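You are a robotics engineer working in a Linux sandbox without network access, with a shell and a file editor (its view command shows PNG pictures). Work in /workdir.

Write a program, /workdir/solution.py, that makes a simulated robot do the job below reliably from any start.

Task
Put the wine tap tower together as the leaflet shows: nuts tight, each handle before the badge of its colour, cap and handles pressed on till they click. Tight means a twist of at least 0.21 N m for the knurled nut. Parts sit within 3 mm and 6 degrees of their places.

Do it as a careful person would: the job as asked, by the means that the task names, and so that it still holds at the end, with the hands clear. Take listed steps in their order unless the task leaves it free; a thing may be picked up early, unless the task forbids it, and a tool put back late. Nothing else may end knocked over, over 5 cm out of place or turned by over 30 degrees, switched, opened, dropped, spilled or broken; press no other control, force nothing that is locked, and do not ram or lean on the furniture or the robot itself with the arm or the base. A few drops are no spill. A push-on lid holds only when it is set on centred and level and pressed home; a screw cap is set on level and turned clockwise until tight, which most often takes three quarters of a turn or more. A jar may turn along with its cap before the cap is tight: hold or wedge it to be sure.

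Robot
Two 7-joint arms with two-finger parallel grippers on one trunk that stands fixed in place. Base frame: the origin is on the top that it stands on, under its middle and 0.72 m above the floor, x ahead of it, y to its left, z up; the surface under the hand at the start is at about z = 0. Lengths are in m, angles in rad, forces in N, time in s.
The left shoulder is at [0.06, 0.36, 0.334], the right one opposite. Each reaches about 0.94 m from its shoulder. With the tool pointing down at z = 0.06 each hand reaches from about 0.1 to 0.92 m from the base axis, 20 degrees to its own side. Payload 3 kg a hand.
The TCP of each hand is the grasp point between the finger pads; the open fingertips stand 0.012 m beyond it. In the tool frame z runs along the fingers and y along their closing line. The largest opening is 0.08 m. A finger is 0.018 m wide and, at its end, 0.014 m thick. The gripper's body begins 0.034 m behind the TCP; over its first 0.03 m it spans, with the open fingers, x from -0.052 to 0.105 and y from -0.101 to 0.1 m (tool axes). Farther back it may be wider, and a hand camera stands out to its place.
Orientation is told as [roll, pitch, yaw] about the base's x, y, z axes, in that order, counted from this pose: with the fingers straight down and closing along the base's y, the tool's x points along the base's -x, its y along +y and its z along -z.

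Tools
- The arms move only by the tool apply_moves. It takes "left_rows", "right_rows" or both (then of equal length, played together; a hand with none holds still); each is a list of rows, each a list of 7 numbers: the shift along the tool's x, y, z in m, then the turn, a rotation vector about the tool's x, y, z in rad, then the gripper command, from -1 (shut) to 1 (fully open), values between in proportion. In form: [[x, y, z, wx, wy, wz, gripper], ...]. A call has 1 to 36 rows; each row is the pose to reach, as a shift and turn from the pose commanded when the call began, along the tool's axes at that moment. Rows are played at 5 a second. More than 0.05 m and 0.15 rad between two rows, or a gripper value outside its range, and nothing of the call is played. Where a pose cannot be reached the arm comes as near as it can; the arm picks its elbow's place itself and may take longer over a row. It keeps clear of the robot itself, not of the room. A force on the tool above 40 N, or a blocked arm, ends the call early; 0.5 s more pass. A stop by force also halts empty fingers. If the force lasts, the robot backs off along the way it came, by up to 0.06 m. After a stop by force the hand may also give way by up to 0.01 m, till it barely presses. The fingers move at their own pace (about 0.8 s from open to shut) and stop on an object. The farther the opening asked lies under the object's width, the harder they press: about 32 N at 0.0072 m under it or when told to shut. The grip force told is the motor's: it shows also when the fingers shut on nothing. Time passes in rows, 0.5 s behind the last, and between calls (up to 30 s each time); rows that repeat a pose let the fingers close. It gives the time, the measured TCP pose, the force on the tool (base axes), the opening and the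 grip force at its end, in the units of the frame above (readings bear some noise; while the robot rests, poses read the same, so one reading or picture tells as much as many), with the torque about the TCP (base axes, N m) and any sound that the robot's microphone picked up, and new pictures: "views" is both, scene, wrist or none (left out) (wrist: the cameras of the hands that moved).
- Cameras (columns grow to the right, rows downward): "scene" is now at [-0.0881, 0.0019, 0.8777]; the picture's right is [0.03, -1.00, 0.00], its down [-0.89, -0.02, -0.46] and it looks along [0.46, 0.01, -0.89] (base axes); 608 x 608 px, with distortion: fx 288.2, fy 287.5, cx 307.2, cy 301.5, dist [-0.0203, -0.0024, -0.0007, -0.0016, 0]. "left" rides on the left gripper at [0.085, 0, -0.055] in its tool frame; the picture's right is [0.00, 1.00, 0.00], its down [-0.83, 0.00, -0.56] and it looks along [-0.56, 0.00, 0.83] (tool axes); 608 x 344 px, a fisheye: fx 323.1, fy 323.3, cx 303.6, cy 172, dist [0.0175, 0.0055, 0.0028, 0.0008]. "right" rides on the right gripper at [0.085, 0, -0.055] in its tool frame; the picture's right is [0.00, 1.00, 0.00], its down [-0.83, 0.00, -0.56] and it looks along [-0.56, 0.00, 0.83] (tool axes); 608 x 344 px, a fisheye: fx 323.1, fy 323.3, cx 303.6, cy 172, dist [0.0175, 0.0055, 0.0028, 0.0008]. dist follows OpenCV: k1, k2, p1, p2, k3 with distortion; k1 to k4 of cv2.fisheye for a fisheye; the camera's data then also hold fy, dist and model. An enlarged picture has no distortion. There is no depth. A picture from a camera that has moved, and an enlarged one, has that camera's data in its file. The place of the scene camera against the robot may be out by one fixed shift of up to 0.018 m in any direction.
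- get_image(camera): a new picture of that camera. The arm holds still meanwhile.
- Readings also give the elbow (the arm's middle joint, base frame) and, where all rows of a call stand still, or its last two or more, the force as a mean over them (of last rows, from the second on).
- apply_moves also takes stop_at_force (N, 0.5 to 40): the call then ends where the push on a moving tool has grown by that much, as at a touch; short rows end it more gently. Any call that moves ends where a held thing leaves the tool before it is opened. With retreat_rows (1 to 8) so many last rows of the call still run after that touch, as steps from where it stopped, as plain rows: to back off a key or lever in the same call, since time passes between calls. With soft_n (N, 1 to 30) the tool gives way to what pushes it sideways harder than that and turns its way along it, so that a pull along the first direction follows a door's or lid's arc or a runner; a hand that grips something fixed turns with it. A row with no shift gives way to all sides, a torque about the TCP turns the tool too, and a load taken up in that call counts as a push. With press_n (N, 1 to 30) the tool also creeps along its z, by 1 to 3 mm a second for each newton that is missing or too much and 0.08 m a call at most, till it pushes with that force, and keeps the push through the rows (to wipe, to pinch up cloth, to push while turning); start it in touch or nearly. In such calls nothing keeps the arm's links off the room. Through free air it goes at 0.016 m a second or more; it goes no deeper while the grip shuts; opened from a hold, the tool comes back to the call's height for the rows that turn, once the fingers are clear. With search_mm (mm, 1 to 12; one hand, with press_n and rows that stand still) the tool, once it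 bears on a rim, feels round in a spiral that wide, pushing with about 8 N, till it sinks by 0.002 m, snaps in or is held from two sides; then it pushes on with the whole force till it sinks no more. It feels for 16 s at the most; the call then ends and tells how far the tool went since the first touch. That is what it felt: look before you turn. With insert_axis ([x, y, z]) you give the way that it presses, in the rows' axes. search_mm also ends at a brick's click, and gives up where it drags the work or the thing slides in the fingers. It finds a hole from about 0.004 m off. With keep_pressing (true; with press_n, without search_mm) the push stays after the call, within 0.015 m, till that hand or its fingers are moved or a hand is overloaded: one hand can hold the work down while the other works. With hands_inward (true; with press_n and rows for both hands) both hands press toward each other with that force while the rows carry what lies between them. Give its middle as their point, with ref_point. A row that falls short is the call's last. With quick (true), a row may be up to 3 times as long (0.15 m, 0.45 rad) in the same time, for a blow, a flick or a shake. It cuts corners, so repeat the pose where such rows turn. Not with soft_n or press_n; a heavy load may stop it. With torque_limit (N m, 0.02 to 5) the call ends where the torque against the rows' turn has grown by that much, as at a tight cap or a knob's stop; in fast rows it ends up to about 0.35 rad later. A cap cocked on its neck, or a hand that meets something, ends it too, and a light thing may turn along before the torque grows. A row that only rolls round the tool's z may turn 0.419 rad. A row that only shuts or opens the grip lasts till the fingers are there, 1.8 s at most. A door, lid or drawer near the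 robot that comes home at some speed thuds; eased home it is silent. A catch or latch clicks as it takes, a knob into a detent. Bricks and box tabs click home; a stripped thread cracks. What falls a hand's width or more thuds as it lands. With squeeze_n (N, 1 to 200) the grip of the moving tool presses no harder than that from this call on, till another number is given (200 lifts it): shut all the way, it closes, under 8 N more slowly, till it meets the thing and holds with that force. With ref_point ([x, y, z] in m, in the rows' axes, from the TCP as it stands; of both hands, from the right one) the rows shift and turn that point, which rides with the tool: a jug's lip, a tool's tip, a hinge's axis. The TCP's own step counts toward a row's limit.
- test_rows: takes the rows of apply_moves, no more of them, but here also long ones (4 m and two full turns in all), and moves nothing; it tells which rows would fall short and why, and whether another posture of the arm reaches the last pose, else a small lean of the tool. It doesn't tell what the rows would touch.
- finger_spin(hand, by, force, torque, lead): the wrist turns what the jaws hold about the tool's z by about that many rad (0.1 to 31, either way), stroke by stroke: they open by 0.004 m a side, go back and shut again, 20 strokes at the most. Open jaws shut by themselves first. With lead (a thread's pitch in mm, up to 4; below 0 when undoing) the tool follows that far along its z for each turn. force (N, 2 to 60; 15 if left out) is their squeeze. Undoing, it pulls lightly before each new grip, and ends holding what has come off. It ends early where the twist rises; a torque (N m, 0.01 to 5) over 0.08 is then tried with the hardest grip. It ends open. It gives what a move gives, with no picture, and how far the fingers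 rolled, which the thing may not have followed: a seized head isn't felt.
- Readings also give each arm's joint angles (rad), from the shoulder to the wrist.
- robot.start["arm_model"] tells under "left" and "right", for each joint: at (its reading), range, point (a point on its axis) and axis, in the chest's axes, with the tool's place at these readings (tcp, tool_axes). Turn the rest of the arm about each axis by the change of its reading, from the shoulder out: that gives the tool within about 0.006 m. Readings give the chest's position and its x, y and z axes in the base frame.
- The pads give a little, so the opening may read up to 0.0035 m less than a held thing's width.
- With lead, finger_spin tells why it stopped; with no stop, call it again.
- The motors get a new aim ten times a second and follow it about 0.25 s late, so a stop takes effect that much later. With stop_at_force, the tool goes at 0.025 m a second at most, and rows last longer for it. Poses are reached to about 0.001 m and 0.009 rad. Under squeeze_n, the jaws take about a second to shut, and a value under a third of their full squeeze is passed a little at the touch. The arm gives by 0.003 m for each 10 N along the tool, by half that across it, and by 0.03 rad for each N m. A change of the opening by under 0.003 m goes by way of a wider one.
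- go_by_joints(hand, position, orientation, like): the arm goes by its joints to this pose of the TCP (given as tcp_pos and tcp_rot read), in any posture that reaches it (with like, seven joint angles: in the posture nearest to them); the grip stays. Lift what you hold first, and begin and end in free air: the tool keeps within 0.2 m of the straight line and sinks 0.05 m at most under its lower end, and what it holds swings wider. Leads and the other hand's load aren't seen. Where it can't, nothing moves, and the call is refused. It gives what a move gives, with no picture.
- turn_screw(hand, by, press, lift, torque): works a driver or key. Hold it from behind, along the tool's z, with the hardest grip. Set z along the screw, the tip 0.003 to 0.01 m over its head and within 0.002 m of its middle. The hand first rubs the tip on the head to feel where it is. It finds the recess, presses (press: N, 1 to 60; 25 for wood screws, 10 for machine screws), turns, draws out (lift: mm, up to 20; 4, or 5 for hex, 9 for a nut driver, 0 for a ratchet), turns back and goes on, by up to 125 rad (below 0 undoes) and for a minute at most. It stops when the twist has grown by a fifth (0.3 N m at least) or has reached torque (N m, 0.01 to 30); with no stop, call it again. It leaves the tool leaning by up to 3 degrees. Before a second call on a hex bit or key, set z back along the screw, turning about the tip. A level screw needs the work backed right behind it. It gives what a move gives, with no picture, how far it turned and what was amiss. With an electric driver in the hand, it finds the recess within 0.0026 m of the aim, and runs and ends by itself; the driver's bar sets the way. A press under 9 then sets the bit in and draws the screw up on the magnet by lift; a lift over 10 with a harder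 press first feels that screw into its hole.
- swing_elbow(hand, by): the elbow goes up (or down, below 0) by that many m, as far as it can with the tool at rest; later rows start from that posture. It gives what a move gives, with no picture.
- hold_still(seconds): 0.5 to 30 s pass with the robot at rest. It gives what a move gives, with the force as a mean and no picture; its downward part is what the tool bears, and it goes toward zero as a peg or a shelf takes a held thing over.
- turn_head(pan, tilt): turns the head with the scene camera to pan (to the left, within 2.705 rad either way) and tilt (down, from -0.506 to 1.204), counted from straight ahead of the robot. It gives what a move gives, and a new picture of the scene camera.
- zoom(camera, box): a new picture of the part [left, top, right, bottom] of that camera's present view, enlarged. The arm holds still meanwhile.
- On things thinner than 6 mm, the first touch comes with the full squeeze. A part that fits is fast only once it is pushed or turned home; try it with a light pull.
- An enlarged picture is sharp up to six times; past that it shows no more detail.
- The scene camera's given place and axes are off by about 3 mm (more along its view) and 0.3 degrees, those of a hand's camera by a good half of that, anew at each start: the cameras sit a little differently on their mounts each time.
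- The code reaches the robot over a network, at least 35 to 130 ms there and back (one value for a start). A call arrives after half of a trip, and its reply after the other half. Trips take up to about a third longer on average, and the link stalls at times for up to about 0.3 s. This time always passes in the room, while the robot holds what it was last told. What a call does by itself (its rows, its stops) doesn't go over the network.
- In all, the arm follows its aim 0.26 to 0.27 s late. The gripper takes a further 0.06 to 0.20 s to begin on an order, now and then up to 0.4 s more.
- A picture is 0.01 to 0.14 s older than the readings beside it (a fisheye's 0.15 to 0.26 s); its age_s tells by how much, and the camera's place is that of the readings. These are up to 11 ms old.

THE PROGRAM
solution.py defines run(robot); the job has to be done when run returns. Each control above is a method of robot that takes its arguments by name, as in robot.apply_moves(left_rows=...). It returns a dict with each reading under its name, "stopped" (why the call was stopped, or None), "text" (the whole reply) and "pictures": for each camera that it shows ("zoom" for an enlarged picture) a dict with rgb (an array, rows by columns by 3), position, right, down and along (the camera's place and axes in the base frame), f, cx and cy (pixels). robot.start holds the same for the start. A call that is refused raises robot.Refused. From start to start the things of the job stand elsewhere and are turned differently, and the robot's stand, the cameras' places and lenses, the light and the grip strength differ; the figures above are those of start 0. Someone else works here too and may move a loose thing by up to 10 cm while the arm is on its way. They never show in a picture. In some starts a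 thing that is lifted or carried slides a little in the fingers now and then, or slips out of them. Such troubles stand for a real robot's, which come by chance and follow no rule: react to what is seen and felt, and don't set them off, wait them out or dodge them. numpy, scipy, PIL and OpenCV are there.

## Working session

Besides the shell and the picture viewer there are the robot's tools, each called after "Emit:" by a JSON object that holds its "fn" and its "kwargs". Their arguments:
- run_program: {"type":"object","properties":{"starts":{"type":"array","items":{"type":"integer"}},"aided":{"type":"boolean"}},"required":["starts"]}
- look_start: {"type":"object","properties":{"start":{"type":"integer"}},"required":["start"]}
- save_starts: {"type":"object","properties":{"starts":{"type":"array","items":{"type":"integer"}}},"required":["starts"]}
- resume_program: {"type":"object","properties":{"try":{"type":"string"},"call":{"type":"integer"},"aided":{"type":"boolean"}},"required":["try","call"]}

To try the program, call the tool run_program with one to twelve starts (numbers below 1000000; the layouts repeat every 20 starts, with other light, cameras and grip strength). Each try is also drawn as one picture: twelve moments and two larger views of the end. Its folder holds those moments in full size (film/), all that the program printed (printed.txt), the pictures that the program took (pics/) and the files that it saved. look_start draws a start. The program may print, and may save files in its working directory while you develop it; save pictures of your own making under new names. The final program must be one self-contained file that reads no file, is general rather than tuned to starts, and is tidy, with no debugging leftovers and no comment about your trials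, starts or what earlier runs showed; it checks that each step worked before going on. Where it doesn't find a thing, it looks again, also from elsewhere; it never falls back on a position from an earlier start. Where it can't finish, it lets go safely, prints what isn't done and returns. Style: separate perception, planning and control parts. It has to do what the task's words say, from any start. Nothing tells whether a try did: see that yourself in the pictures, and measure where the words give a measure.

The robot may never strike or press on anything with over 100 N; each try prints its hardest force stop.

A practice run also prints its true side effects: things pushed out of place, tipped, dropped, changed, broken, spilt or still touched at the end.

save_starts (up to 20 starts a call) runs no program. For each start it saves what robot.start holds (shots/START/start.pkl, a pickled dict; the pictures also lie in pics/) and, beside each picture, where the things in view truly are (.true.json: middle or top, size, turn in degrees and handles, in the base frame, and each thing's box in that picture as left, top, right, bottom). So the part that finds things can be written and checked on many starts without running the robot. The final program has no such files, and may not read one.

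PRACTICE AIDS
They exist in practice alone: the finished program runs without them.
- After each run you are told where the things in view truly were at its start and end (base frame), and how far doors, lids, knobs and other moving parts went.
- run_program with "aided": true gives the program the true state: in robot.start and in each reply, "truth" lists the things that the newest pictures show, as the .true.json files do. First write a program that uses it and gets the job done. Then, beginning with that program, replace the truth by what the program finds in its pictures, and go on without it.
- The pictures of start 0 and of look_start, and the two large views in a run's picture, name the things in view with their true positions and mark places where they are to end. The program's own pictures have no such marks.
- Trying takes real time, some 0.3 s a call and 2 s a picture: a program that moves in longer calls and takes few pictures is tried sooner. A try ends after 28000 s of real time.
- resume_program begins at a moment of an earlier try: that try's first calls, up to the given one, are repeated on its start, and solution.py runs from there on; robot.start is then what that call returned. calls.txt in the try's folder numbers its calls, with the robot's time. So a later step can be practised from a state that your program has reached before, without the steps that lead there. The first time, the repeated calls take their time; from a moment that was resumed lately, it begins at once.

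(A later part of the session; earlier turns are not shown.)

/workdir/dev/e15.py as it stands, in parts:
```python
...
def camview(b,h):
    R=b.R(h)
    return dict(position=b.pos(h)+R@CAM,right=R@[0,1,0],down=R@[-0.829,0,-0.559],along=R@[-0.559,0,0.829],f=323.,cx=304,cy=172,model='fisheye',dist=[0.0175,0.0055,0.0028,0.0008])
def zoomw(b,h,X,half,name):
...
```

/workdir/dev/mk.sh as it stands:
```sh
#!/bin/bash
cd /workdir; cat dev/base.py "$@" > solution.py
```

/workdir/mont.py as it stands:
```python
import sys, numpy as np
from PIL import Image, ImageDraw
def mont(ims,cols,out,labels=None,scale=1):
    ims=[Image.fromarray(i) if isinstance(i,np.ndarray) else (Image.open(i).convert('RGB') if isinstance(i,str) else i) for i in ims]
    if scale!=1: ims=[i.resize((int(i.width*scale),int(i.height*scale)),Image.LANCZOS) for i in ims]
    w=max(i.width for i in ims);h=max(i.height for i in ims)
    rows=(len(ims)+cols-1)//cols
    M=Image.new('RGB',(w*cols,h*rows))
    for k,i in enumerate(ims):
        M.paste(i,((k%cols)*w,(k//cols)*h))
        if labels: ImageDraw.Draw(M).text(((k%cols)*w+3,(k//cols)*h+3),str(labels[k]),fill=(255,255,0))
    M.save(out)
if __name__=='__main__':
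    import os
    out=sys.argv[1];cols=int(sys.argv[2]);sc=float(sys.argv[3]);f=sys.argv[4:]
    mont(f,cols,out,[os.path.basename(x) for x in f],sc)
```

View /tmp/m.png

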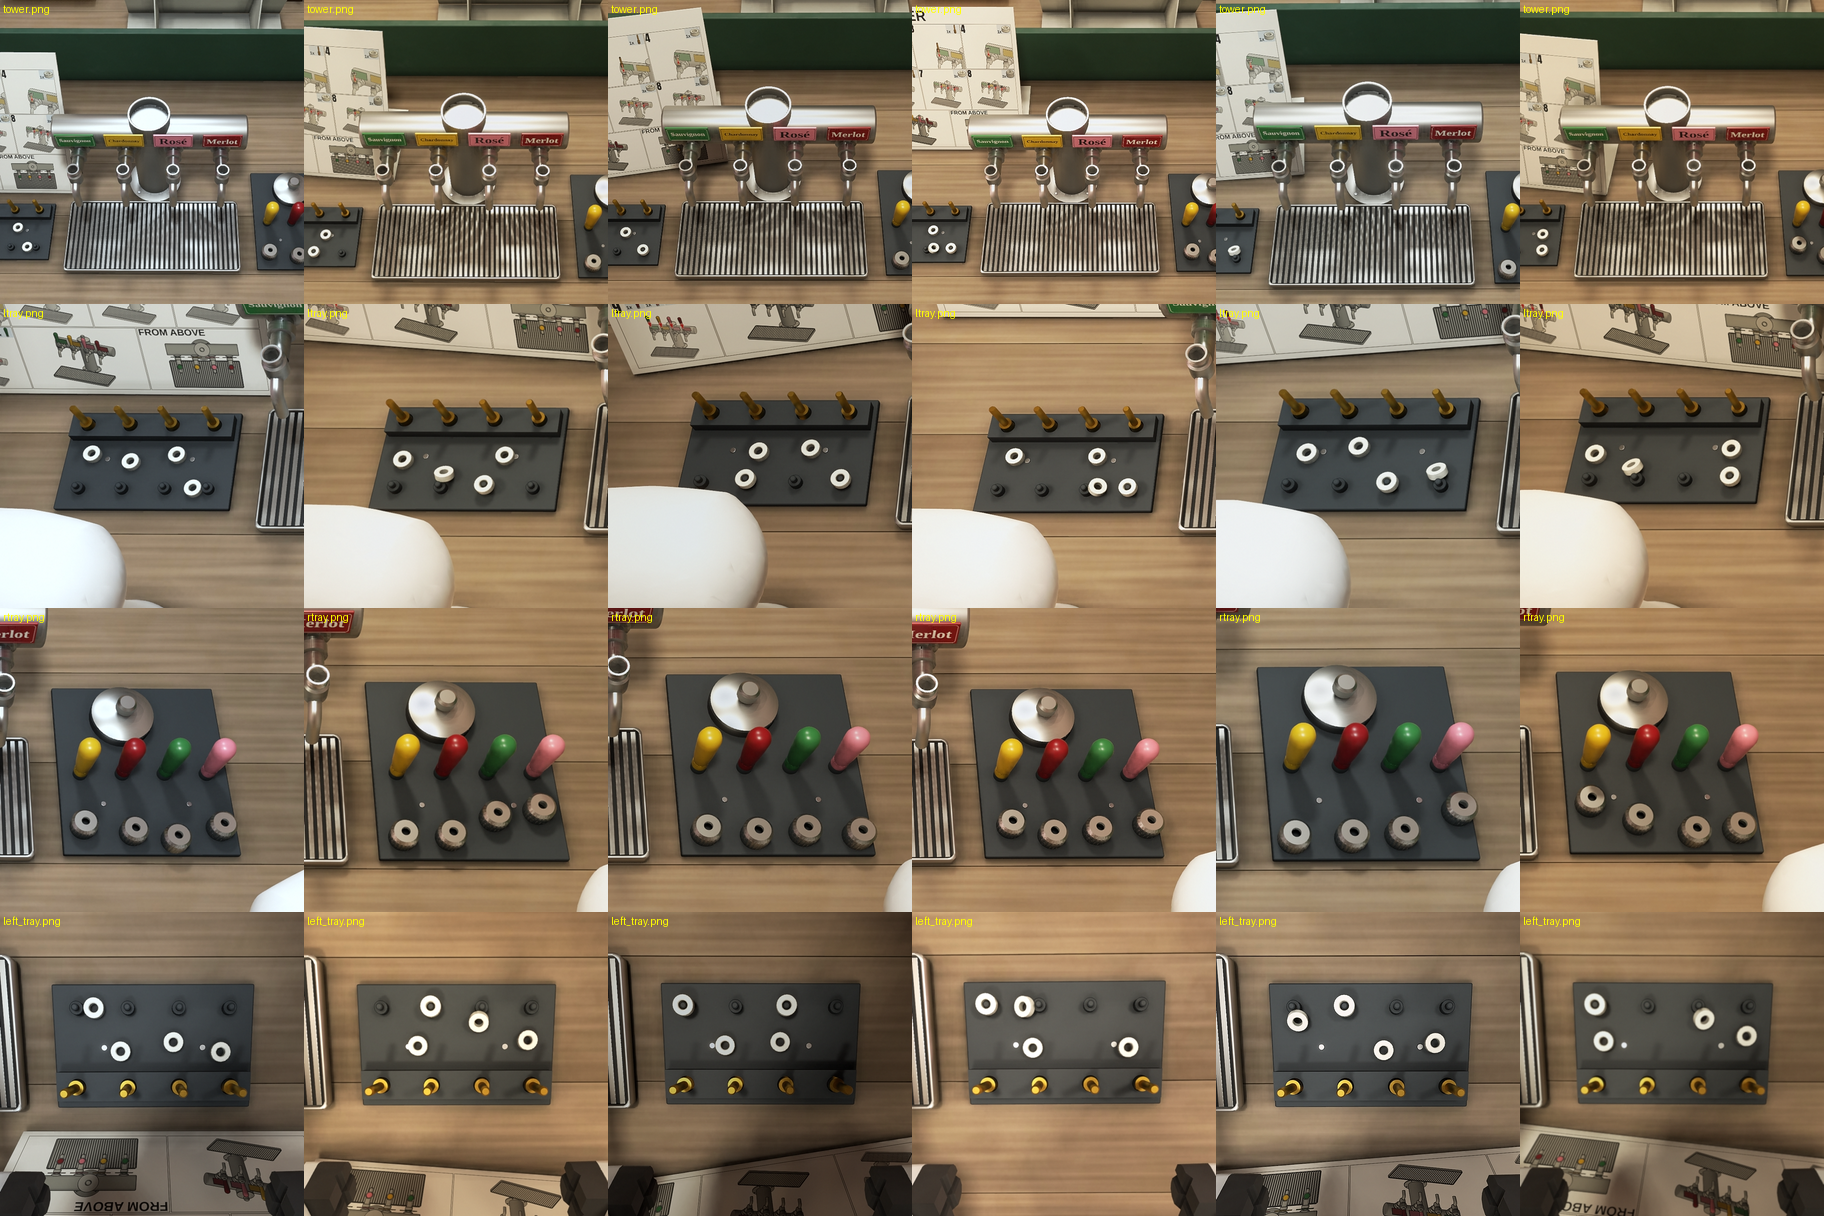

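```bash
mkdir -p /workdir/src; cd /workdir; cat > src/a_models.py <<'E'
"""Puts the wine tap tower together in the order of its leaflet.

The file has five parts: models of the things, perception, planning, control and the job.
Lengths are in metres, profiles of round things in millimetres.
"""
import itertools
import math
from dataclasses import dataclass, field, replace

import cv2
import numpy as np
from scipy.ndimage import gaussian_filter1d
from scipy.optimize import least_squares, linear_sum_assignment
from scipy.spatial.transform import Rotation

UP = np.array([0.0, 0.0, 1.0])


class Trouble(Exception):
    """A step did not work out."""


def unit(vector):
    return vector / np.linalg.norm(vector, axis=-1, keepdims=True)


def turn(rotation_vector):
    return Rotation.from_rotvec(rotation_vector).as_matrix()


def frame_along(axis):
    """Some right-handed axes, as columns, whose z is the given axis."""
    x = unit(np.cross(np.eye(3)[np.argmin(np.abs(axis))], axis))
    return np.stack([x, np.cross(axis, x), axis], axis=1)


def span(reach, step):
    count = int(round(reach / step))
    return np.arange(-count, count + 1) * step


def grid(*axes):
    return np.stack(np.meshgrid(*axes, indexing="ij"), axis=-1).reshape(-1, len(axes))


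def level_gap(a, b):
    return math.hypot(a[0] - b[0], a[1] - b[1])


# ======================================================================================
# Models of the things
# ======================================================================================

def circle(radius, height, angles):
    return np.stack([radius * np.cos(angles), radius * np.sin(angles), np.full_like(angles, height)], axis=1)


class Shape:
    """A turned body. Its profile (radius, height) runs from the foot outward, up and back in."""

    CELL = 0.0002
    SPACING = 0.0012

    def __init__(self, profile, creases):
        """creases: the corners of the profile that show as a line even inside the silhouette."""
        self.profile = np.array(profile, float) / 1000
        self.creases = creases
        self.radius, self.height = self.profile.max(axis=0)
        self.sides = np.roll(self.profile, -1, axis=0) - self.profile
        self.normals = unit(self.sides[:, ::-1] * [1, -1])
        section = np.zeros((round(self.height / self.CELL) + 2, round(self.radius / self.CELL) + 2), np.uint8)
        cv2.fillPoly(section, [np.round(self.profile / self.CELL).astype(np.int32)], 1)
        self.section = cv2.erode(section, np.ones((3, 3), np.uint8)).astype(bool)
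        cloud = np.random.default_rng(0).uniform([-self.radius, -self.radius, 0], [self.radius, self.radius, self.height], (4000, 3))
        self.core = cloud[self.contains(cloud)][:60]

    def contains(self, points):
        row = np.round(points[..., 2] / self.CELL).astype(int)
        column = np.round(np.hypot(points[..., 0], points[..., 1]) / self.CELL).astype(int)
        within = (row >= 0) & (row < self.section.shape[0]) & (column < self.section.shape[1])
        return within & self.section[row * within, column * within]

    def skin(self, spacing):
        """Points all over the surface."""
        rings = []
        for corner, side in zip(self.profile, self.sides):
            for share in np.arange(0, 1, spacing / np.linalg.norm(side)):
                radius, height = corner + share * side
                count = max(1, math.ceil(2 * math.pi * radius / spacing))
                rings.append(circle(radius, height, np.arange(count) * 2 * math.pi / count))
        return np.concatenate(rings)

    def outline(self, eye):
        """The points of the lines that an eye sees on the body, and the lines' directions there."""
        distance, bearing = math.hypot(eye[0], eye[1]) + 1e-9, math.atan2(eye[1], eye[0])
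        points, tangents = [], []
        for index, (radius, height) in enumerate(self.profile):
            side, normal = self.sides[index], self.normals[index]
            if radius > 0:
                count = math.ceil(2 * math.pi * radius / self.SPACING)
                angles = np.arange(count) * 2 * math.pi / count
                sight = np.stack([distance * np.cos(angles - bearing) - radius, np.full(count, eye[2] - height)], axis=1)
                before, after = sight @ self.normals[index - 1] > 0, sight @ normal > 0
                angles = angles[before | after if index in self.creases else before ^ after]
                points.append(circle(radius, height, angles))
                tangents.append(circle(1.0, 0.0, angles + math.pi / 2))
            if abs(normal[0]) > 1e-6 and radius + abs(side[0]) > 0:
                cosine = (radius - normal[1] * (eye[2] - height) / normal[0]) / distance
                count = round(np.linalg.norm(side) / self.SPACING)
                if abs(cosine) < 1 and count:
                    along = self.profile[index] + (np.arange(count)[:, None] + 0.5) / count * side
                    for angle in (bearing + math.acos(cosine), bearing - math.acos(cosine)):
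                        plane = np.array([[math.cos(angle), math.sin(angle), 0], UP])
                        points.append(along @ plane)
                        tangents.append(np.tile(unit(side) @ plane, (count, 1)))
        points, tangents = np.concatenate(points), np.concatenate(tangents)
        steps = np.geomspace(0.0008, self.height + 2 * self.radius, 40)
        hidden = self.contains(points[:, None] + unit(eye - points)[:, None] * steps[:, None]).any(axis=1)
        return points[~hidden], tangents[~hidden]


class Rim:
    """The flat, ring-shaped end of a tube; its foot is the middle of that ring."""

    height = 0.0

    def __init__(self, *radii):
        self.radius = max(radii) / 1000
        angles = np.linspace(0, 2 * math.pi, 60, endpoint=False)
        self.lines = (np.concatenate([circle(radius / 1000, 0.0, angles) for radius in radii]),
                      np.concatenate([circle(1.0, 0.0, angles + math.pi / 2) for _ in radii]))
        self.core = circle(np.mean(radii) / 1000, 0.0, angles[::3])

    def outline(self, _eye):
        return self.lines


@dataclass(frozen=True, eq=False)
class Kind:
    name: str
    shape: Shape
    colour: str
    grip_height: float = 0.0    # where along its axis the pads take it
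    grip_width: float = 0.0
    seat: float = 0.0           # the height of its foot over the rim that it is put on
    sunk: float = 0.0           # how much of its foot its holder hides
    clicks: bool = False


COLOURS = ("green", "yellow", "pink", "red")
LEVER = Kind("lever", Shape([(0, 0), (5.8, 0), (7.5, 2), (7.5, 9), (6.8, 10.3), (6.8, 12.7), (7.5, 14), (7.5, 22), (4, 22),
                             (4, 57.5), (3, 59), (0, 59)], creases=(7, 10)),
             "brass", grip_height=0.048, grip_width=0.008, seat=-0.023, sunk=0.015)
WASHER = Kind("washer", Shape([(4.6, 0), (10, 0), (10, 7.7), (9.7, 8), (5.1, 8), (4.6, 7.5)], creases=(0,)),
              "white", grip_height=0.004, grip_width=0.020, seat=-0.001)
NUT = Kind("nut", Shape([(11.3, 0), (15, 0), (16, 1), (16, 19.5), (13.15, 22), (5, 22), (5, 19), (11.3, 19)], creases=(0, 4, 5)),
           "steel", grip_height=0.021, grip_width=0.0315, seat=-0.004)
CAP = Kind("cap", Shape([(0, 0), (32, 0), (34.5, 3), (34.5, 9), (40, 9), (40, 12), (26, 18), (12, 20.5), (7, 20.5), (7, 25),
                         (12, 28), (12, 39.5), (9.5, 42), (0, 42)], creases=(5, 12)),
           "steel", grip_height=0.035, grip_width=0.024, seat=-0.009, sunk=0.008, clicks=True)
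HANDLE_SHAPE = Shape([(0, 0), (8.8, 0), (8.8, 9), (8.8, 20), (10.8, 42), (12, 60), (12.3, 69), (10.8, 75), (6.5, 79), (0, 80)],
                     creases=())
HANDLES = {colour: Kind(f"{colour} handle", HANDLE_SHAPE, colour, grip_height=0.065, grip_width=0.0245, seat=0.016,
                        sunk=0.010, clicks=True) for colour in COLOURS}
KINDS = (CAP, LEVER, WASHER, NUT, *HANDLES.values())
TAP = Kind("tap", Rim(11.0, 8.93), "steel")
COLUMN = Kind("column", Rim(38.0, 35.0), "steel")

TAP_HEIGHT, TAP_SPACING = 0.205, 0.088
COLUMN_HEIGHT, COLUMN_SETBACK = 0.232, 0.100
BADGE_HEIGHT, BADGE_SETBACK = 0.211, 0.056
TRAY_HEIGHT = 0.008
THREAD_LEAD, THREAD_LENGTH = 0.002, 0.006


@dataclass(eq=False)
class Body:
    """A thing of some kind at some place."""
    kind: Kind
    foot: np.ndarray
    axis: np.ndarray = field(default_factory=UP.copy)
    sunk: float = 0.0
    score: float = 0.0

    def at(self, height):
        return self.foot + height * self.axis

    @property
    def middle(self):
        return self.at(self.kind.shape.height / 2)

    @property
    def tip(self):
        return self.at(self.kind.shape.height)

    @property
    def tilt(self):
        return math.acos(np.clip(self.axis[2], -1, 1))

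    def place(self, points):
        return self.foot + points @ frame_along(self.axis).T

    def moved(self, shift, rotation=np.eye(3), pivot=np.zeros(3)):
        return replace(self, foot=pivot + shift + rotation @ (self.foot - pivot), axis=rotation @ self.axis)


E
cat > src/b_vision.py <<'E'
# ======================================================================================
# Perception: pictures and the fitting of models to them
# ======================================================================================

class View:
    """An undistorted picture. error: the camera's true shift and turn from its given place, in its own axes."""

    def __init__(self, picture, error, screen=None):
        """screen tells which points the hand itself hides from an eye."""
        self.rgb = np.asarray(picture["rgb"])
        self.focus, self.centre = picture["f"], np.array([picture["cx"], picture["cy"]])
        self.given_eye = np.asarray(picture["position"], float)
        self.given_axes = np.stack([picture["right"], picture["down"], picture["along"]], axis=1)
        self.screen = screen
        self.tone = np.log(self.rgb.astype(np.float32) + 20)
        self._edges, self._colours = {}, {}
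        self.correct(error)

    def correct(self, error):
        self.eye = self.given_eye + self.given_axes @ error[:3]
        self.axes = self.given_axes @ turn(error[3:])

    def pixel(self, points):
        local = (points - self.eye) @ self.axes
        return self.centre + self.focus * local[..., :2] / np.maximum(local[..., 2:], 1e-3)

    def on_level(self, pixels, height):
        """Where the rays through these pixels come down to that height."""
        flat = (np.asarray(pixels, float) - self.centre) / self.focus
        rays = np.concatenate([flat, np.ones_like(flat[..., :1])], axis=-1) @ self.axes.T
        return self.eye + rays * (height - self.eye[2]) / np.minimum(rays[..., 2:], -0.05)

    def scale(self, point):
        """Pixels to the metre at a point."""
        return self.focus / max((point - self.eye) @ self.axes[:, 2], 1e-3)

    def shows(self, pixels, border=3):
        return ((pixels >= border) & (pixels < np.array(self.rgb.shape[1::-1]) - border)).all(axis=-1)

    def edges(self, blur):
        """For each pixel the direction of its edge, as cosine and sine of the doubled angle; faint edges count less."""
        blur = 2 ** (round(2 * math.log2(max(blur, 1))) / 2)
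        if blur not in self._edges:
            down, right = np.gradient(cv2.GaussianBlur(self.tone, (0, 0), blur) * np.float32(blur), axis=(0, 1))
            xx, yy, xy = (right * right).sum(-1), (down * down).sum(-1), (right * down).sum(-1)
            self._edges[blur] = np.stack([xx - yy, 2 * xy], axis=-1) / (xx + yy + 0.04 ** 2)[..., None]
        return self._edges[blur]

    def colour(self, name):
        """Which pixels have this colour."""
        if name not in self._colours:
            hsv = cv2.cvtColor(cv2.GaussianBlur(self.rgb, (0, 0), 1).astype(np.float32) / 255, cv2.COLOR_RGB2HSV)
            hue, saturation, value = (hsv[..., 0] + 90) % 360 - 90, hsv[..., 1], hsv[..., 2]
            self._colours[name] = {
                "brass": (hue > 25) & (hue < 60) & (saturation > 0.66) & (value > 0.1),
                "yellow": (hue > 30) & (hue < 65) & (saturation > 0.66) & (value > 0.2),
                "green": (hue > 80) & (hue < 175) & (saturation > 0.3),
                "red": (hue > -25) & (hue < 15) & (saturation > 0.62),
                "pink": (hue > -50) & (hue < 10) & (saturation > 0.22) & (saturation <= 0.62) & (value > 0.25),
                "white": (saturation < 0.3) & (value > 0.45),
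                "steel": (saturation < 0.42) & (value > 0.2),
            }[name]
        return self._colours[name]

    def look_up(self, image, pixels):
        column, row = np.moveaxis(np.round(pixels).astype(int), -1, 0)
        return image[np.clip(row, 0, image.shape[0] - 1), np.clip(column, 0, image.shape[1] - 1)]

    def outline(self, body):
        """The points of the body's lines that are in sight, and the lines' normals in the picture."""
        axes = frame_along(body.axis)
        local, tangents = body.kind.shape.outline((self.eye - body.foot) @ axes)
        points = body.foot + local @ axes.T
        pixels = self.pixel(points)
        normals = unit((self.pixel(points + 1e-4 * tangents @ axes.T) - pixels)[:, ::-1] * [1, -1] + 1e-12)
        seen = self.shows(pixels) & (local[:, 2] >= body.sunk)
        if self.screen:
            seen &= ~self.screen(self.eye, points)
        return points[seen], normals[seen]

    def agreement(self, pixels, normals, blur):
        """How well edges run through these pixels as the normals say, from -1 to 1."""
        wanted = np.stack([normals[:, 0] ** 2 - normals[:, 1] ** 2, 2 * normals[:, 0] * normals[:, 1]], axis=1)
        return np.einsum("...nk,nk->...", self.look_up(self.edges(blur), pixels), wanted) / len(normals)

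    def coloured(self, body, shifts=np.zeros(2)):
        """The share of the body, moved by so many pixels, that shows its colour."""
        core = body.kind.shape.core
        points = body.place(core[core[:, 2] >= body.sunk])
        return self.look_up(self.colour(body.kind.colour), self.pixel(points) + shifts[..., None, :]).mean(axis=-1)

    def trace(self, body, reach):
        """Pairs points of the body's lines with the edges that lie within reach of them."""
        points, normals = self.outline(body)
        reach = max(reach * self.scale(body.middle), 2.5)
        steps = np.linspace(-1.5 * reach, 1.5 * reach, 49)
        pixels = self.pixel(points)
        if not len(points):
            return points, normals, pixels
        lines = pixels[:, None] + normals[:, None] * steps[:, None]
        sideways = normals[:, None, ::-1] * [1, -1]
        tones = sum(cv2.remap(self.rgb, (lines + side * sideways).astype(np.float32), None, cv2.INTER_LINEAR,
                              borderMode=cv2.BORDER_REPLICATE).astype(np.float32) for side in (-2, -1, 0, 1, 2)) / 5
        pitch = steps[1] - steps[0]
        smooth = max(1.5, 0.8 / pitch)
        slope = np.linalg.norm(gaussian_filter1d(tones, smooth, axis=1, order=1), axis=-1) * smooth
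        contrast = slope / (gaussian_filter1d(tones.mean(axis=-1), smooth, axis=1) + 30)
        left, middle, right = slope[:, :-2], slope[:, 1:-1], slope[:, 2:]
        merit = ((middle >= left) & (middle > right)) * np.sqrt(contrast[:, 1:-1]) * np.exp(-(steps[1:-1] / reach) ** 2)
        rows, best = np.arange(len(points)), merit.argmax(axis=1)
        left, middle, right = left[rows, best], middle[rows, best], right[rows, best]
        offset = steps[best + 1] + pitch * np.clip(0.5 * (left - right) / (left - 2 * middle + right - 1e-9), -1, 1)
        found = (merit[rows, best] > 0) & (contrast[rows, best + 1] > 0.02) & (np.abs(offset) < reach)
        return points[found], normals[found], (pixels + normals * offset[:, None])[found]

    def misfit(self, points, normals, pixels):
        """How far points lie from their edges, in metres."""
        return ((self.pixel(points) - pixels) * normals).sum(axis=1) * ((points - self.eye) @ self.axes[:, 2]) / self.focus


def rate(body, views):
    """How well the pictures bear out that the body is there, from about 0 to 1."""
    scores = []
    for view in views:
        points, normals = view.outline(body)
        if len(points) > 15:
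            scores.append(view.agreement(view.pixel(points), normals, 0.0003 * view.scale(body.middle)))
    return float(np.mean(scores)) if scores else 0.0


def best_shift(body, views, shifts, step):
    """The body, moved by that one of the shifts which suits the pictures best. step: how far apart the shifts lie."""
    total = np.zeros(len(shifts))
    for view in views:
        points, normals = view.outline(body)
        if len(points) > 15:
            few = slice(None, None, math.ceil(len(points) / 120))
            total += view.agreement(view.pixel(points[few] + shifts[:, None]), normals[few], 0.5 * step * view.scale(body.middle))
    return replace(body.moved(shifts[total.argmax()]), score=total.max() / len(views))


def solve(misfits, doubt, tolerance):
    """The change that brings the misfits down. doubt: how large each of its numbers is likely to be."""
    def residuals(change):
        errors = misfits(change * doubt) / tolerance
        return np.concatenate([np.sign(errors) * np.sqrt(np.log1p(errors ** 2)) * 0.35, change])
    return least_squares(residuals, np.zeros(len(doubt)), max_nfev=15).x * doubt


def refine(body, views, doubt, axes=np.eye(3), pivot=None, reaches=(0.0012, 0.0007, 0.0004, 0.0003)):
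    """Fits the body to the edges. doubt: how far it may be shifted along, and turned about, the given axes."""
    pivot = body.middle if pivot is None else pivot
    fitted, change = body, np.zeros(6)
    for reach in reaches:
        traces = [view.trace(fitted, reach) for view in views]
        if sum(len(points) for points, _, _ in traces) < 10:
            break
        back = turn(axes @ change[3:])
        traces = [((points - pivot - axes @ change[:3]) @ back, *rest) for points, *rest in traces]

        def misfits(trial):
            rotation, origin = turn(axes @ trial[3:]), pivot + axes @ trial[:3]
            return np.concatenate([view.misfit(origin + points @ rotation.T, *rest) for view, (points, *rest) in zip(views, traces)])

        change = solve(misfits, np.array(doubt), reach / 4)
        fitted = body.moved(axes @ change[:3], turn(axes @ change[3:]), pivot)
    return replace(fitted, score=rate(fitted, views))


def calibrate(views, body, camera_doubt, body_doubt):
    """Finds a camera's error, and the body's place, from its pictures of that one upright body."""
    sightings = [refine(best_shift(body, [view], grid(span(0.012, 0.0005), span(0.012, 0.0005), [0]), 0.0005), [view],
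                        [0.002, 0.002, 0.002, 1e-6, 1e-6, 1e-6]) for view in views]
    traces = [(view, view.trace(seen, 0.0003), seen.foot) for view, seen in zip(views, sightings) if seen.score > 0.45]
    if len(traces) < 4:
        raise Trouble(f"the hand's camera does not find the {body.kind.name}")

    def misfits(change):
        for view in views:
            view.correct(change[:6])
        return np.concatenate([view.misfit(points - foot + body.foot + change[6:], *rest) for view, (points, *rest), foot in traces])

    doubt = np.array([*camera_doubt, *body_doubt])
    change = least_squares(lambda trial: np.concatenate([misfits(trial * doubt) / 0.0003, trial]), np.zeros(9), loss="soft_l1").x * doubt
    if np.median(np.abs(misfits(change))) > 0.0003:
        raise Trouble("the pictures of the hand's camera do not agree")
    return change[:6], body.moved(change[6:])


def sweep(view, model, least=0.3):
    """All places in the picture, at the model's height and attitude, where it may be; the best first."""
    cell, height = 0.04, model.middle[2]
    rows, columns = view.rgb.shape[:2]
    corners = view.on_level(grid([0, columns], [0, rows]), height)
    low, high = np.maximum(corners.min(axis=0), -0.9), np.minimum(corners.max(axis=0), 0.9)
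    found = []
    for x, y in grid(np.arange(low[0], high[0] + cell, cell), np.arange(low[1], high[1] + cell, cell)):
        body = model.moved(np.array([x, y, height]) - model.middle)
        origin, scale = view.pixel(body.middle), view.scale(body.middle)
        if not view.shows(origin, -cell * scale / 2):
            continue
        step = max(0.001, 1 / scale)
        shifts = grid(span(cell / 2, step), span(cell / 2, step), [0])
        slides = view.pixel(body.middle + shifts) - origin
        if not view.look_up(view.colour(body.kind.colour), origin + 1.5 * slides[::7]).any():
            continue
        likely = view.shows(origin + slides) & (view.coloured(body, slides) > 0.4)
        points, normals = view.outline(body) if likely.any() else ((), ())
        if len(points) > 30:
            few = slice(None, None, math.ceil(len(points) / 90))
            scores = view.agreement(view.pixel(points[few]) + slides[likely, None], normals[few], 0.5 * step * scale)
            shifts = shifts[likely]
            while scores.max() > least:
                best = shifts[scores.argmax()]
                found.append(replace(body.moved(best), score=scores.max()))
                scores[np.linalg.norm(shifts - best, axis=1) < 0.015] = 0
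    return apart(found)


def apart(bodies):
    """The best of the bodies, without those that would share a place with a better one."""
    kept = []
    for body in sorted(bodies, key=lambda body: -body.score):
        if all(axis_gap(body, other) > 0.8 * max(body.kind.shape.radius + min(other.kind.shape.radius, 0.008),
                                                 other.kind.shape.radius + min(body.kind.shape.radius, 0.008)) for other in kept):
            kept.append(body)
    return kept


def axis_gap(one, other):
    """How near the axes of two bodies come to each other, seen from above."""
    a, b = (np.linspace(body.foot, body.tip, 7)[:, :2] for body in (one, other))
    return np.linalg.norm(a[:, None] - b, axis=-1).min()


E
cat > dev/pv.py <<'E'
import sys,pickle,glob,time
sys.path.insert(0,'/workdir')
exec(open('/workdir/src/a_models.py').read()+open('/workdir/src/b_vision.py').read())
from mont import mont
def ld(d,n,err=np.zeros(6)):
    p=pickle.load(open(f'{d}/{n}.pkl','rb')); v=View(p,err); v.st=p['st']; return v
def draw(v,bodies,im=None):
    im=v.rgb.copy() if im is None else im
    for b in bodies:
        pts,n=v.outline(b)
        for u in v.pixel(pts): cv2.circle(im,tuple(int(round(x*8)) for x in u),6,(0,255,255),-1,cv2.LINE_AA,3)
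        u=v.pixel(b.middle); cv2.putText(im,f'{b.kind.name[:6]} {b.score:.2f}',(int(u[0])-25,int(u[1])-18),0,0.45,(255,60,255),1,cv2.LINE_AA)
    return im
DIRS=sorted(glob.glob('/workdir/runs/020_*'))
E
cat > /tmp/t1.py <<'E'
exec(open('/workdir/dev/pv.py').read())
np.set_printoptions(precision=2,suppress=True,linewidth=160)
E={}
for d in DIRS:
    for h,y in (('left',0.182),('right',-0.082)):
        t=time.time()
        vs=[ld(d,f'{h}_tap{k}') for k in range(5)]
        e,b=calibrate(vs,Body(TAP,np.array([0.338,y-0.003,0.205])),[0.002]*3+[0.003]*3,[0.02,0.02,0.005])
        E[d,h]=e
        r=[refine(b,[v],[0.002,0.002,1e-6,1e-6,1e-6,1e-6]) for v in vs]
        print(d[-7:],h,e*1000,b.foot*1000,'spread',np.std([x.foot for x in r],0)[:2]*1000,np.array([x.score for x in r]),round(time.time()-t,1))
pickle.dump(E,open('/tmp/E.pkl','wb'))
E
python3 /tmp/t1.py
```

```text
start10 left [  0.1   -0.97   3.33   0.37  -3.91 -10.1 ] [334.18 182.72 204.64] spread [0.03 0.04] [0.95 0.99 0.75 0.7  0.75] 5.0
start10 right [ 1.23 -1.16 -1.06 -1.23  2.89 -4.61] [334.28 -81.38 204.18] spread [0.12 0.07] [0.96 0.98 0.77 0.79 0.83] 1.8
start13 left [ 0.37  1.74 -1.92  4.13  0.41 -0.36] [333.8  182.06 204.35] spread [0.1  0.09] [0.93 0.96 0.73 0.74 0.73] 2.5
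start13 right [-1.66  0.36 -2.55 -3.44  0.2  -0.78] [333.59 -81.89 203.73] spread [0.04 0.05] [0.93 0.96 0.85 0.81 0.69] 1.6
_start2 left [-0.89  0.36 -0.45  4.19  0.75  1.23] [333.95 181.32 204.17] spread [0.11 0.09] [0.94 0.98 0.81 0.7  0.77] 1.2
_start2 right [-0.35 -0.21 -2.56 -2.28  5.39  1.05] [334.05 -82.59 204.01] spread [0.06 0.06] [0.96 0.98 0.78 0.79 0.73] 1.0
start25 left [-0.81  0.45  1.23 -1.16 -1.89 -1.86] [333.6  181.76 203.99] spread [0.06 0.02] [0.92 0.95 0.74 0.73 0.74] 1.2
start25 right [ 0.55 -1.2   0.73 -0.93 -0.17  2.47] [333.52 -82.29 203.88] spread [0.04 0.05] [0.93 0.97 0.81 0.75 0.76] 0.9
start36 left [-1.05 -2.4   3.25  0.65 -4.65 -1.83] [334.53 182.13 203.96] spread [0.03 0.06] [0.95 0.98 0.74 0.71 0.75] 1.9
start36 right [-0.42  0.78 -1.59 -4.06  0.17 -1.97] [334.63 -82.07 203.33] spread [0.05 0.08] [0.96 0.97 0.82 0.83 0.77] 1.2
start39 left [-0.17  0.58 -0.42  5.73 -3.16 -0.23] [334.41 181.96 205.15] spread [0.06 0.07] [0.95 0.98 0.78 0.71 0.69] 2.3
start39 right [-0.43  0.24 -1.52 -0.12 -4.22 -6.07] [334.44 -82.09 203.03] spread [0.02 0.03] [0.97 0.98 0.78 0.79 0.83] 1.7
```

```bash
cd /workdir; sed -i 's/TAP_HEIGHT, TAP_SPACING = 0.205, 0.088/TAP_HEIGHT, TAP_SPACING = 0.204, 0.088/; s/grip_width=0.008, seat=-0.023/grip_width=0.008, seat=-0.022/; s/grip_width=0.020, seat=-0.001/grip_width=0.020, seat=0.0/; s/grip_width=0.0315, seat=-0.004/grip_width=0.0315, seat=-0.003/; s/grip_width=0.0245, seat=0.016/grip_width=0.0245, seat=0.017/' src/a_models.py
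cat > /tmp/t2.py <<'E'
exec(open('/workdir/dev/pv.py').read())
np.set_printoptions(precision=2,suppress=True,linewidth=160)
E=pickle.load(open('/tmp/E.pkl','rb'))
ims=[]
for d in DIRS[::2]:
    for n,e in (('tower',np.zeros(6)),('ltray',np.zeros(6)),('rtray',np.zeros(6)),('left_tray',E[d,'left']),('right_tray',E[d,'right'])):
        t=time.time();v=ld(d,n,e)
        if n=='tower': f=sweep(v,Body(TAP,np.array([0,0,0.204])),0.4)+sweep(v,Body(COLUMN,np.array([0,0,0.232])),0.25)
        else: f=apart([b for k in KINDS for b in sweep(v,Body(k,np.array([0,0,0.008]),sunk=k.sunk),0.3)])
        ims.append(draw(v,f));print(d[-7:],n,round(time.time()-t,1),' '.join(f'{b.kind.name[:3]}{b.score:.2f}' for b in f))
mont(ims,5,'/tmp/m.png',None,0.62)
E
python3 /tmp/t2.py
```

```text
start10 tower 4.0 tap0.96 tap0.95 tap0.94 tap0.88 tap0.84 tap0.82 tap0.76 tap0.74 tap0.66 tap0.64 tap0.64 tap0.63 tap0.63 tap0.61 tap0.61 tap0.61 tap0.60 tap0.59 tap0.58 tap0.58 tap0.58 tap0.58 tap0.58 tap0.57 tap0.56 tap0.56 tap0.56 tap0.56 tap0.55 tap0.54 tap0.54 tap0.54 tap0.51 tap0.50 tap0.50 tap0.49 tap0.49 tap0.48 tap0.47 tap0.46 tap0.45 tap0.44 tap0.44 tap0.44 tap0.43 tap0.43 tap0.42 tap0.41 tap0.41 col0.88 col0.60 col0.51 col0.46 col0.44 col0.43 col0.40 col0.39 col0.39 col0.39 col0.37 col0.36 col0.36 col0.36 col0.35 col0.35 col0.35 col0.34 col0.33 col0.33 col0.33 col0.32 col0.32 col0.32 col0.32 col0.32 col0.31 col0.31 col0.31 col0.31 col0.31 col0.30 col0.30 col0.30 col0.30 col0.30 col0.30 col0.30 col0.29 col0.29 col0.29 col0.29 col0.28 col0.28 col0.28 col0.28 col0.27 col0.27 col0.26 col0.26 col0.26 col0.26 col0.26 col0.26 col0.25 col0.25
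start10 ltray 4.3 was0.92 was0.91 was0.90 was0.87 lev0.78 lev0.75 lev0.75 lev0.74 nut0.50 nut0.48 was0.38 nut0.33 nut0.32 was0.32 nut0.32 nut0.32 nut0.31 was0.31 was0.31 nut0.31 nut0.31
start10 rtray 5.0 red0.93 yel0.92 gre0.84 nut0.83 cap0.82 nut0.80 pin0.79 nut0.76 nut0.76 nut0.76 nut0.61 nut0.50 gre0.45 was0.44 nut0.41 was0.39 was0.39 cap0.36 was0.35 red0.33 cap0.33 nut0.31 yel0.30
start10 left_tray 2.8 was0.99 was0.98 was0.96 was0.96 lev0.88 lev0.87 lev0.78 lev0.75 nut0.57 nut0.41 nut0.40 nut0.38 nut0.36 nut0.35 was0.31 cap0.30
start10 right_tray 2.5 red0.94 nut0.91 nut0.90 nut0.88 cap0.84 nut0.82 gre0.80 pin0.65 yel0.54 nut0.42 nut0.35 nut0.31
_start2 tower 3.0 tap0.96 tap0.95 tap0.94 tap0.91 tap0.72 tap0.68 tap0.67 tap0.67 tap0.63 tap0.54 tap0.52 tap0.46 tap0.45 tap0.43 tap0.42 tap0.41 tap0.40 col0.89 col0.48 col0.47 col0.40 col0.39 col0.39 col0.39 col0.39 col0.39 col0.39 col0.39 col0.38 col0.37 col0.37 col0.37 col0.34 col0.34 col0.34 col0.34 col0.34 col0.33 col0.33 col0.33 col0.33 col0.33 col0.32 col0.31 col0.31 col0.31 col0.31 col0.31 col0.30 col0.30 col0.30 col0.30 col0.29 col0.29 col0.29 col0.29 col0.28 col0.28 col0.28 col0.28 col0.28 col0.27 col0.27 col0.27 col0.27 col0.26 col0.26 col0.25 col0.25 col0.25 col0.25
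_start2 ltray 3.1 was0.92 was0.88 was0.86 was0.86 lev0.81 lev0.79 lev0.78 lev0.77 lev0.54 nut0.51 nut0.37 cap0.35 nut0.34 was0.33 lev0.33 nut0.32 cap0.31
_start2 rtray 3.4 red0.93 yel0.92 gre0.88 nut0.83 nut0.83 nut0.83 pin0.81 nut0.80 cap0.67 nut0.63 nut0.60 nut0.46 nut0.46 gre0.40 was0.39 yel0.38 nut0.36 was0.36
_start2 left_tray 2.2 was0.99 was0.97 was0.96 was0.90 lev0.88 lev0.80 lev0.77 lev0.74 nut0.61 cap0.37 cap0.35
_start2 right_tray 2.2 nut0.91 cap0.88 nut0.83 nut0.82 red0.81 nut0.81 gre0.80 pin0.67 yel0.57 nut0.34 nut0.31
start36 tower 2.3 tap0.95 tap0.93 tap0.92 tap0.91 tap0.75 tap0.56 tap0.51 tap0.51 tap0.50 tap0.50 tap0.48 tap0.44 tap0.43 tap0.43 tap0.43 tap0.42 tap0.42 tap0.41 tap0.41 tap0.40 tap0.40 tap0.40 col0.86 col0.52 col0.38 col0.38 col0.38 col0.37 col0.37 col0.37 col0.36 col0.34 col0.34 col0.34 col0.33 col0.33 col0.33 col0.33 col0.33 col0.30 col0.30 col0.30 col0.30 col0.30 col0.29 col0.28 col0.28 col0.28 col0.28 col0.27 col0.27 col0.27 col0.26 col0.26 col0.26 col0.25 col0.25
start36 ltray 3.4 was0.92 was0.92 was0.88 lev0.81 lev0.79 lev0.78 lev0.78 nut0.66 cap0.62 was0.52 nut0.50 nut0.46 nut0.39 was0.38 nut0.35 nut0.35 cap0.30
start36 rtray 3.8 red0.93 yel0.93 gre0.86 nut0.82 nut0.81 nut0.80 nut0.79 pin0.77 cap0.77 red0.42 yel0.38 nut0.37 was0.36 gre0.35 cap0.33 was0.31 cap0.30
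start36 left_tray 2.8 was0.98 was0.98 was0.96 lev0.89 lev0.88 was0.88 lev0.83 lev0.78 nut0.64 pin0.62 yel0.50 nut0.35 nut0.33 was0.32
start36 right_tray 2.7 nut0.89 cap0.87 nut0.86 nut0.81 nut0.78 red0.75 gre0.75 pin0.66 yel0.61 nut0.41 nut0.37 nut0.33 was0.30
```

View /tmp/m.png

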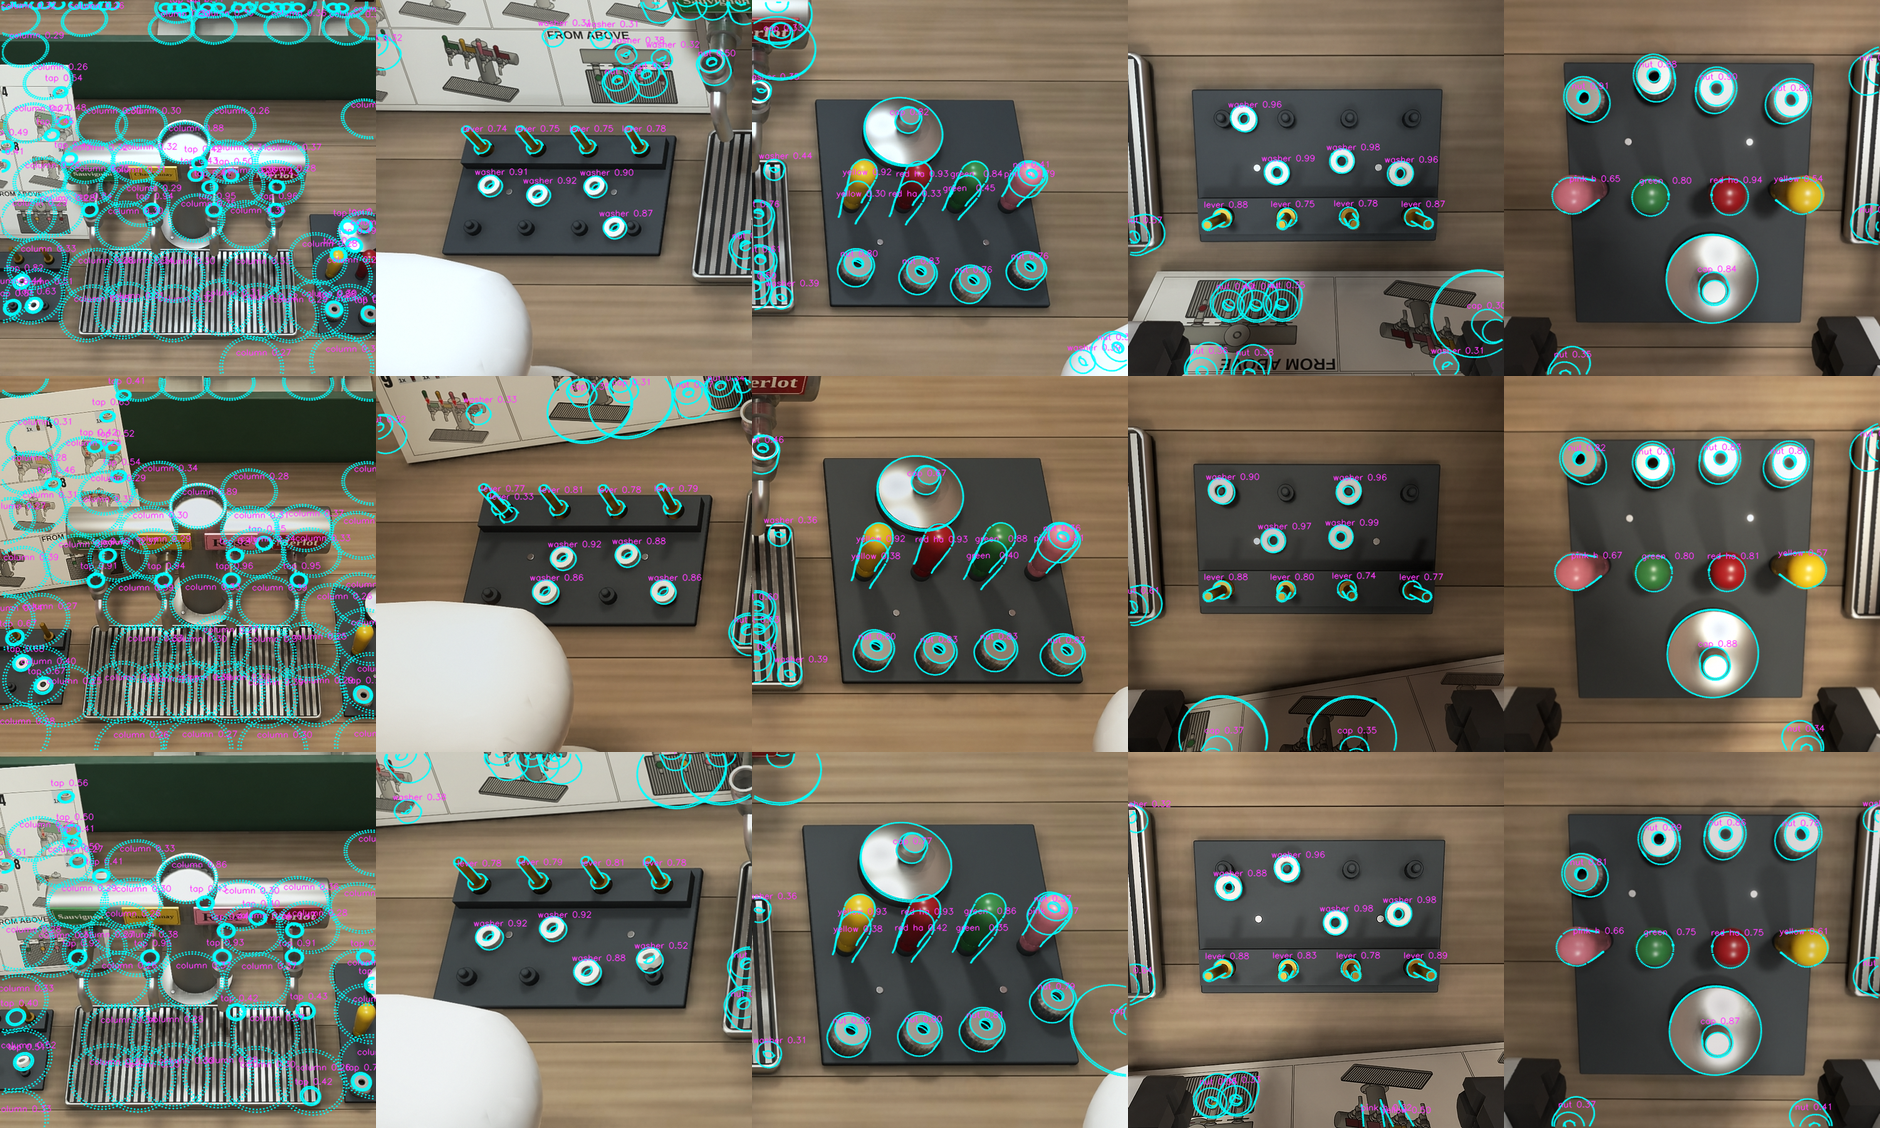

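```bash
cd /workdir; cat > /tmp/t3.py <<'E'
exec(open('/workdir/dev/pv.py').read())
np.set_printoptions(precision=2,suppress=True,linewidth=160)
E=pickle.load(open('/tmp/E.pkl','rb'))
ims=[]
for d in DIRS:
    tr=pickle.load(open(d+'/truth.pkl','rb'))
    W=[t for t in tr if 'washer' in t['name']];N=[t for t in tr if 'nut' in t['name']]
    todo=[(f'washer{k}','left',WASHER,np.array(t['centre'])-[0,0,0.004]) for k,t in enumerate(W)]+[('lever4','left',LEVER,[0.344,0.396,0.008]),('handle0','right',HANDLES['green'],[0.324,-0.296,0.008]),('cap1','right',CAP,[0.402,-0.25,0.010]),('nut2','right',NUT,np.array(N[0]['centre'])-[0,0,0.011]),('nut3','right',NUT,np.array(N[1]['centre'])-[0,0,0.011])]
    for n,h,k,f in todo:
        vs=[ld(d,f'{n}_{j}',E[d,h]) for j in (0,1)]
        b=Body(k,np.array(f),sunk=k.sunk)
        b=best_shift(b,vs,grid(span(0.003,0.0005),span(0.003,0.0005),span(0.002,0.001)),0.0005)
        b=refine(b,vs,[0.002]*3+([0.3]*3 if k is WASHER else [0.02]*3))
        print(d[-7:],n,(b.foot-f)*1000,f'tilt {np.degrees(b.tilt):.1f} sc {b.score:.2f}')
        if d==DIRS[1] and n not in('washer0','washer3','nut3'): ims+=[draw(v,[b]) for v in vs]
mont(ims,4,'/tmp/m.png',None,0.75)
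E
python3 /tmp/t3.py
```

```text
start10 washer0 [-0.34  0.57  2.36] tilt 3.8 sc 0.98
start10 washer1 [-0.54  0.33  1.62] tilt 2.1 sc 0.98
start10 washer2 [-0.14  0.47  2.29] tilt 2.0 sc 0.98
start10 washer3 [0.   0.28 2.04] tilt 2.5 sc 0.98
start10 lever4 [0.2  0.07 0.45] tilt 0.4 sc 0.90
start10 handle0 [-1.39  0.55  2.04] tilt 1.0 sc 0.81
start10 cap1 [ 2.13  0.23 -2.7 ] tilt 0.8 sc 0.82
start10 nut2 [ 0.64  0.34 -1.33] tilt 0.9 sc 0.90
start10 nut3 [ 0.79  0.59 -1.53] tilt 0.4 sc 0.87
start13 washer0 [-0.29  0.19  3.02] tilt 3.2 sc 0.98
start13 washer1 [-0.41 -0.48 -0.12] tilt 10.5 sc 0.60
start13 washer2 [-0.81  0.18  2.23] tilt 1.2 sc 0.98
start13 washer3 [-0.34  0.09  2.35] tilt 1.7 sc 0.91
start13 lever4 [-0.47  0.02  1.18] tilt 0.1 sc 0.92
start13 handle0 [-1.76  0.13  2.53] tilt 0.3 sc 0.85
start13 cap1 [ 2.    0.26 -3.44] tilt 0.7 sc 0.81
start13 nut2 [-0.49 -0.08 -1.94] tilt 0.8 sc 0.83
start13 nut3 [-0.14 -0.15 -1.87] tilt 1.0 sc 0.85
_start2 washer0 [-0.26 -0.28  2.3 ] tilt 2.4 sc 0.94
_start2 washer1 [-0.52 -0.75  1.82] tilt 0.8 sc 0.94
_start2 washer2 [-0.44 -1.32  1.86] tilt 1.9 sc 0.97
_start2 washer3 [-0.66 -0.6   2.02] tilt 1.7 sc 0.96
_start2 lever4 [-0.32 -0.59  1.66] tilt 0.4 sc 0.91
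_start2 handle0 [-1.5  -0.61  2.36] tilt 0.7 sc 0.84
_start2 cap1 [ 2.18 -0.7  -3.25] tilt 0.9 sc 0.84
_start2 nut2 [ 0.3  -0.46 -2.15] tilt 0.8 sc 0.86
_start2 nut3 [ 0.37 -0.68 -1.75] tilt 0.9 sc 0.86
start25 washer0 [-0.49 -0.36  1.81] tilt 1.1 sc 0.98
start25 washer1 [-0.82 -0.69  1.81] tilt 1.9 sc 0.98
start25 washer2 [-1.16  0.32  2.71] tilt 4.5 sc 0.71
start25 washer3 [-0.99  0.26  2.03] tilt 1.9 sc 0.95
start25 lever4 [-0.5  -0.5   0.08] tilt 0.1 sc 0.91
start25 handle0 [-2.19 -0.21  2.06] tilt 0.9 sc 0.82
start25 cap1 [ 1.79 -0.11 -3.39] tilt 1.4 sc 0.85
start25 nut2 [-0.62 -0.59 -1.64] tilt 0.6 sc 0.91
start25 nut3 [-0.51 -0.47 -2.22] tilt 0.8 sc 0.85
start36 washer0 [0.43 0.16 1.51] tilt 1.0 sc 0.98
start36 washer1 [-0.13  0.33  1.42] tilt 2.3 sc 0.98
start36 washer2 [ 0.46 -0.05  0.89] tilt 1.7 sc 0.97
start36 washer3 [0.16 0.86 2.47] tilt 12.0 sc 0.63
start36 lever4 [ 1.1   0.03 -1.99] tilt 0.2 sc 0.92
start36 handle0 [-1.08  0.11  1.84] tilt 0.9 sc 0.83
start36 cap1 [ 1.49  0.19 -2.54] tilt 1.2 sc 0.78
start36 nut2 [ 0.62 -0.59 -1.98] tilt 0.5 sc 0.87
start36 nut3 [ 0.2   0.27 -2.27] tilt 0.7 sc 0.88
start39 washer0 [0.03 0.   3.23] tilt 1.3 sc 0.98
start39 washer1 [0.93 0.17 0.03] tilt 12.1 sc 0.59
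start39 washer2 [-0.26  0.38  5.25] tilt 1.9 sc 0.97
start39 washer3 [ 0.   -0.01  2.66] tilt 1.1 sc 0.96
start39 lever4 [-0.3   0.08  2.77] tilt 0.1 sc 0.91
start39 handle0 [-1.39 -0.51  2.28] tilt 0.7 sc 0.85
start39 cap1 [ 1.53 -0.13 -2.96] tilt 1.2 sc 0.68
start39 nut2 [ 0.22 -0.87 -2.13] tilt 0.5 sc 0.91
start39 nut3 [ 0.41 -0.9  -2.9 ] tilt 1.4 sc 0.87
```

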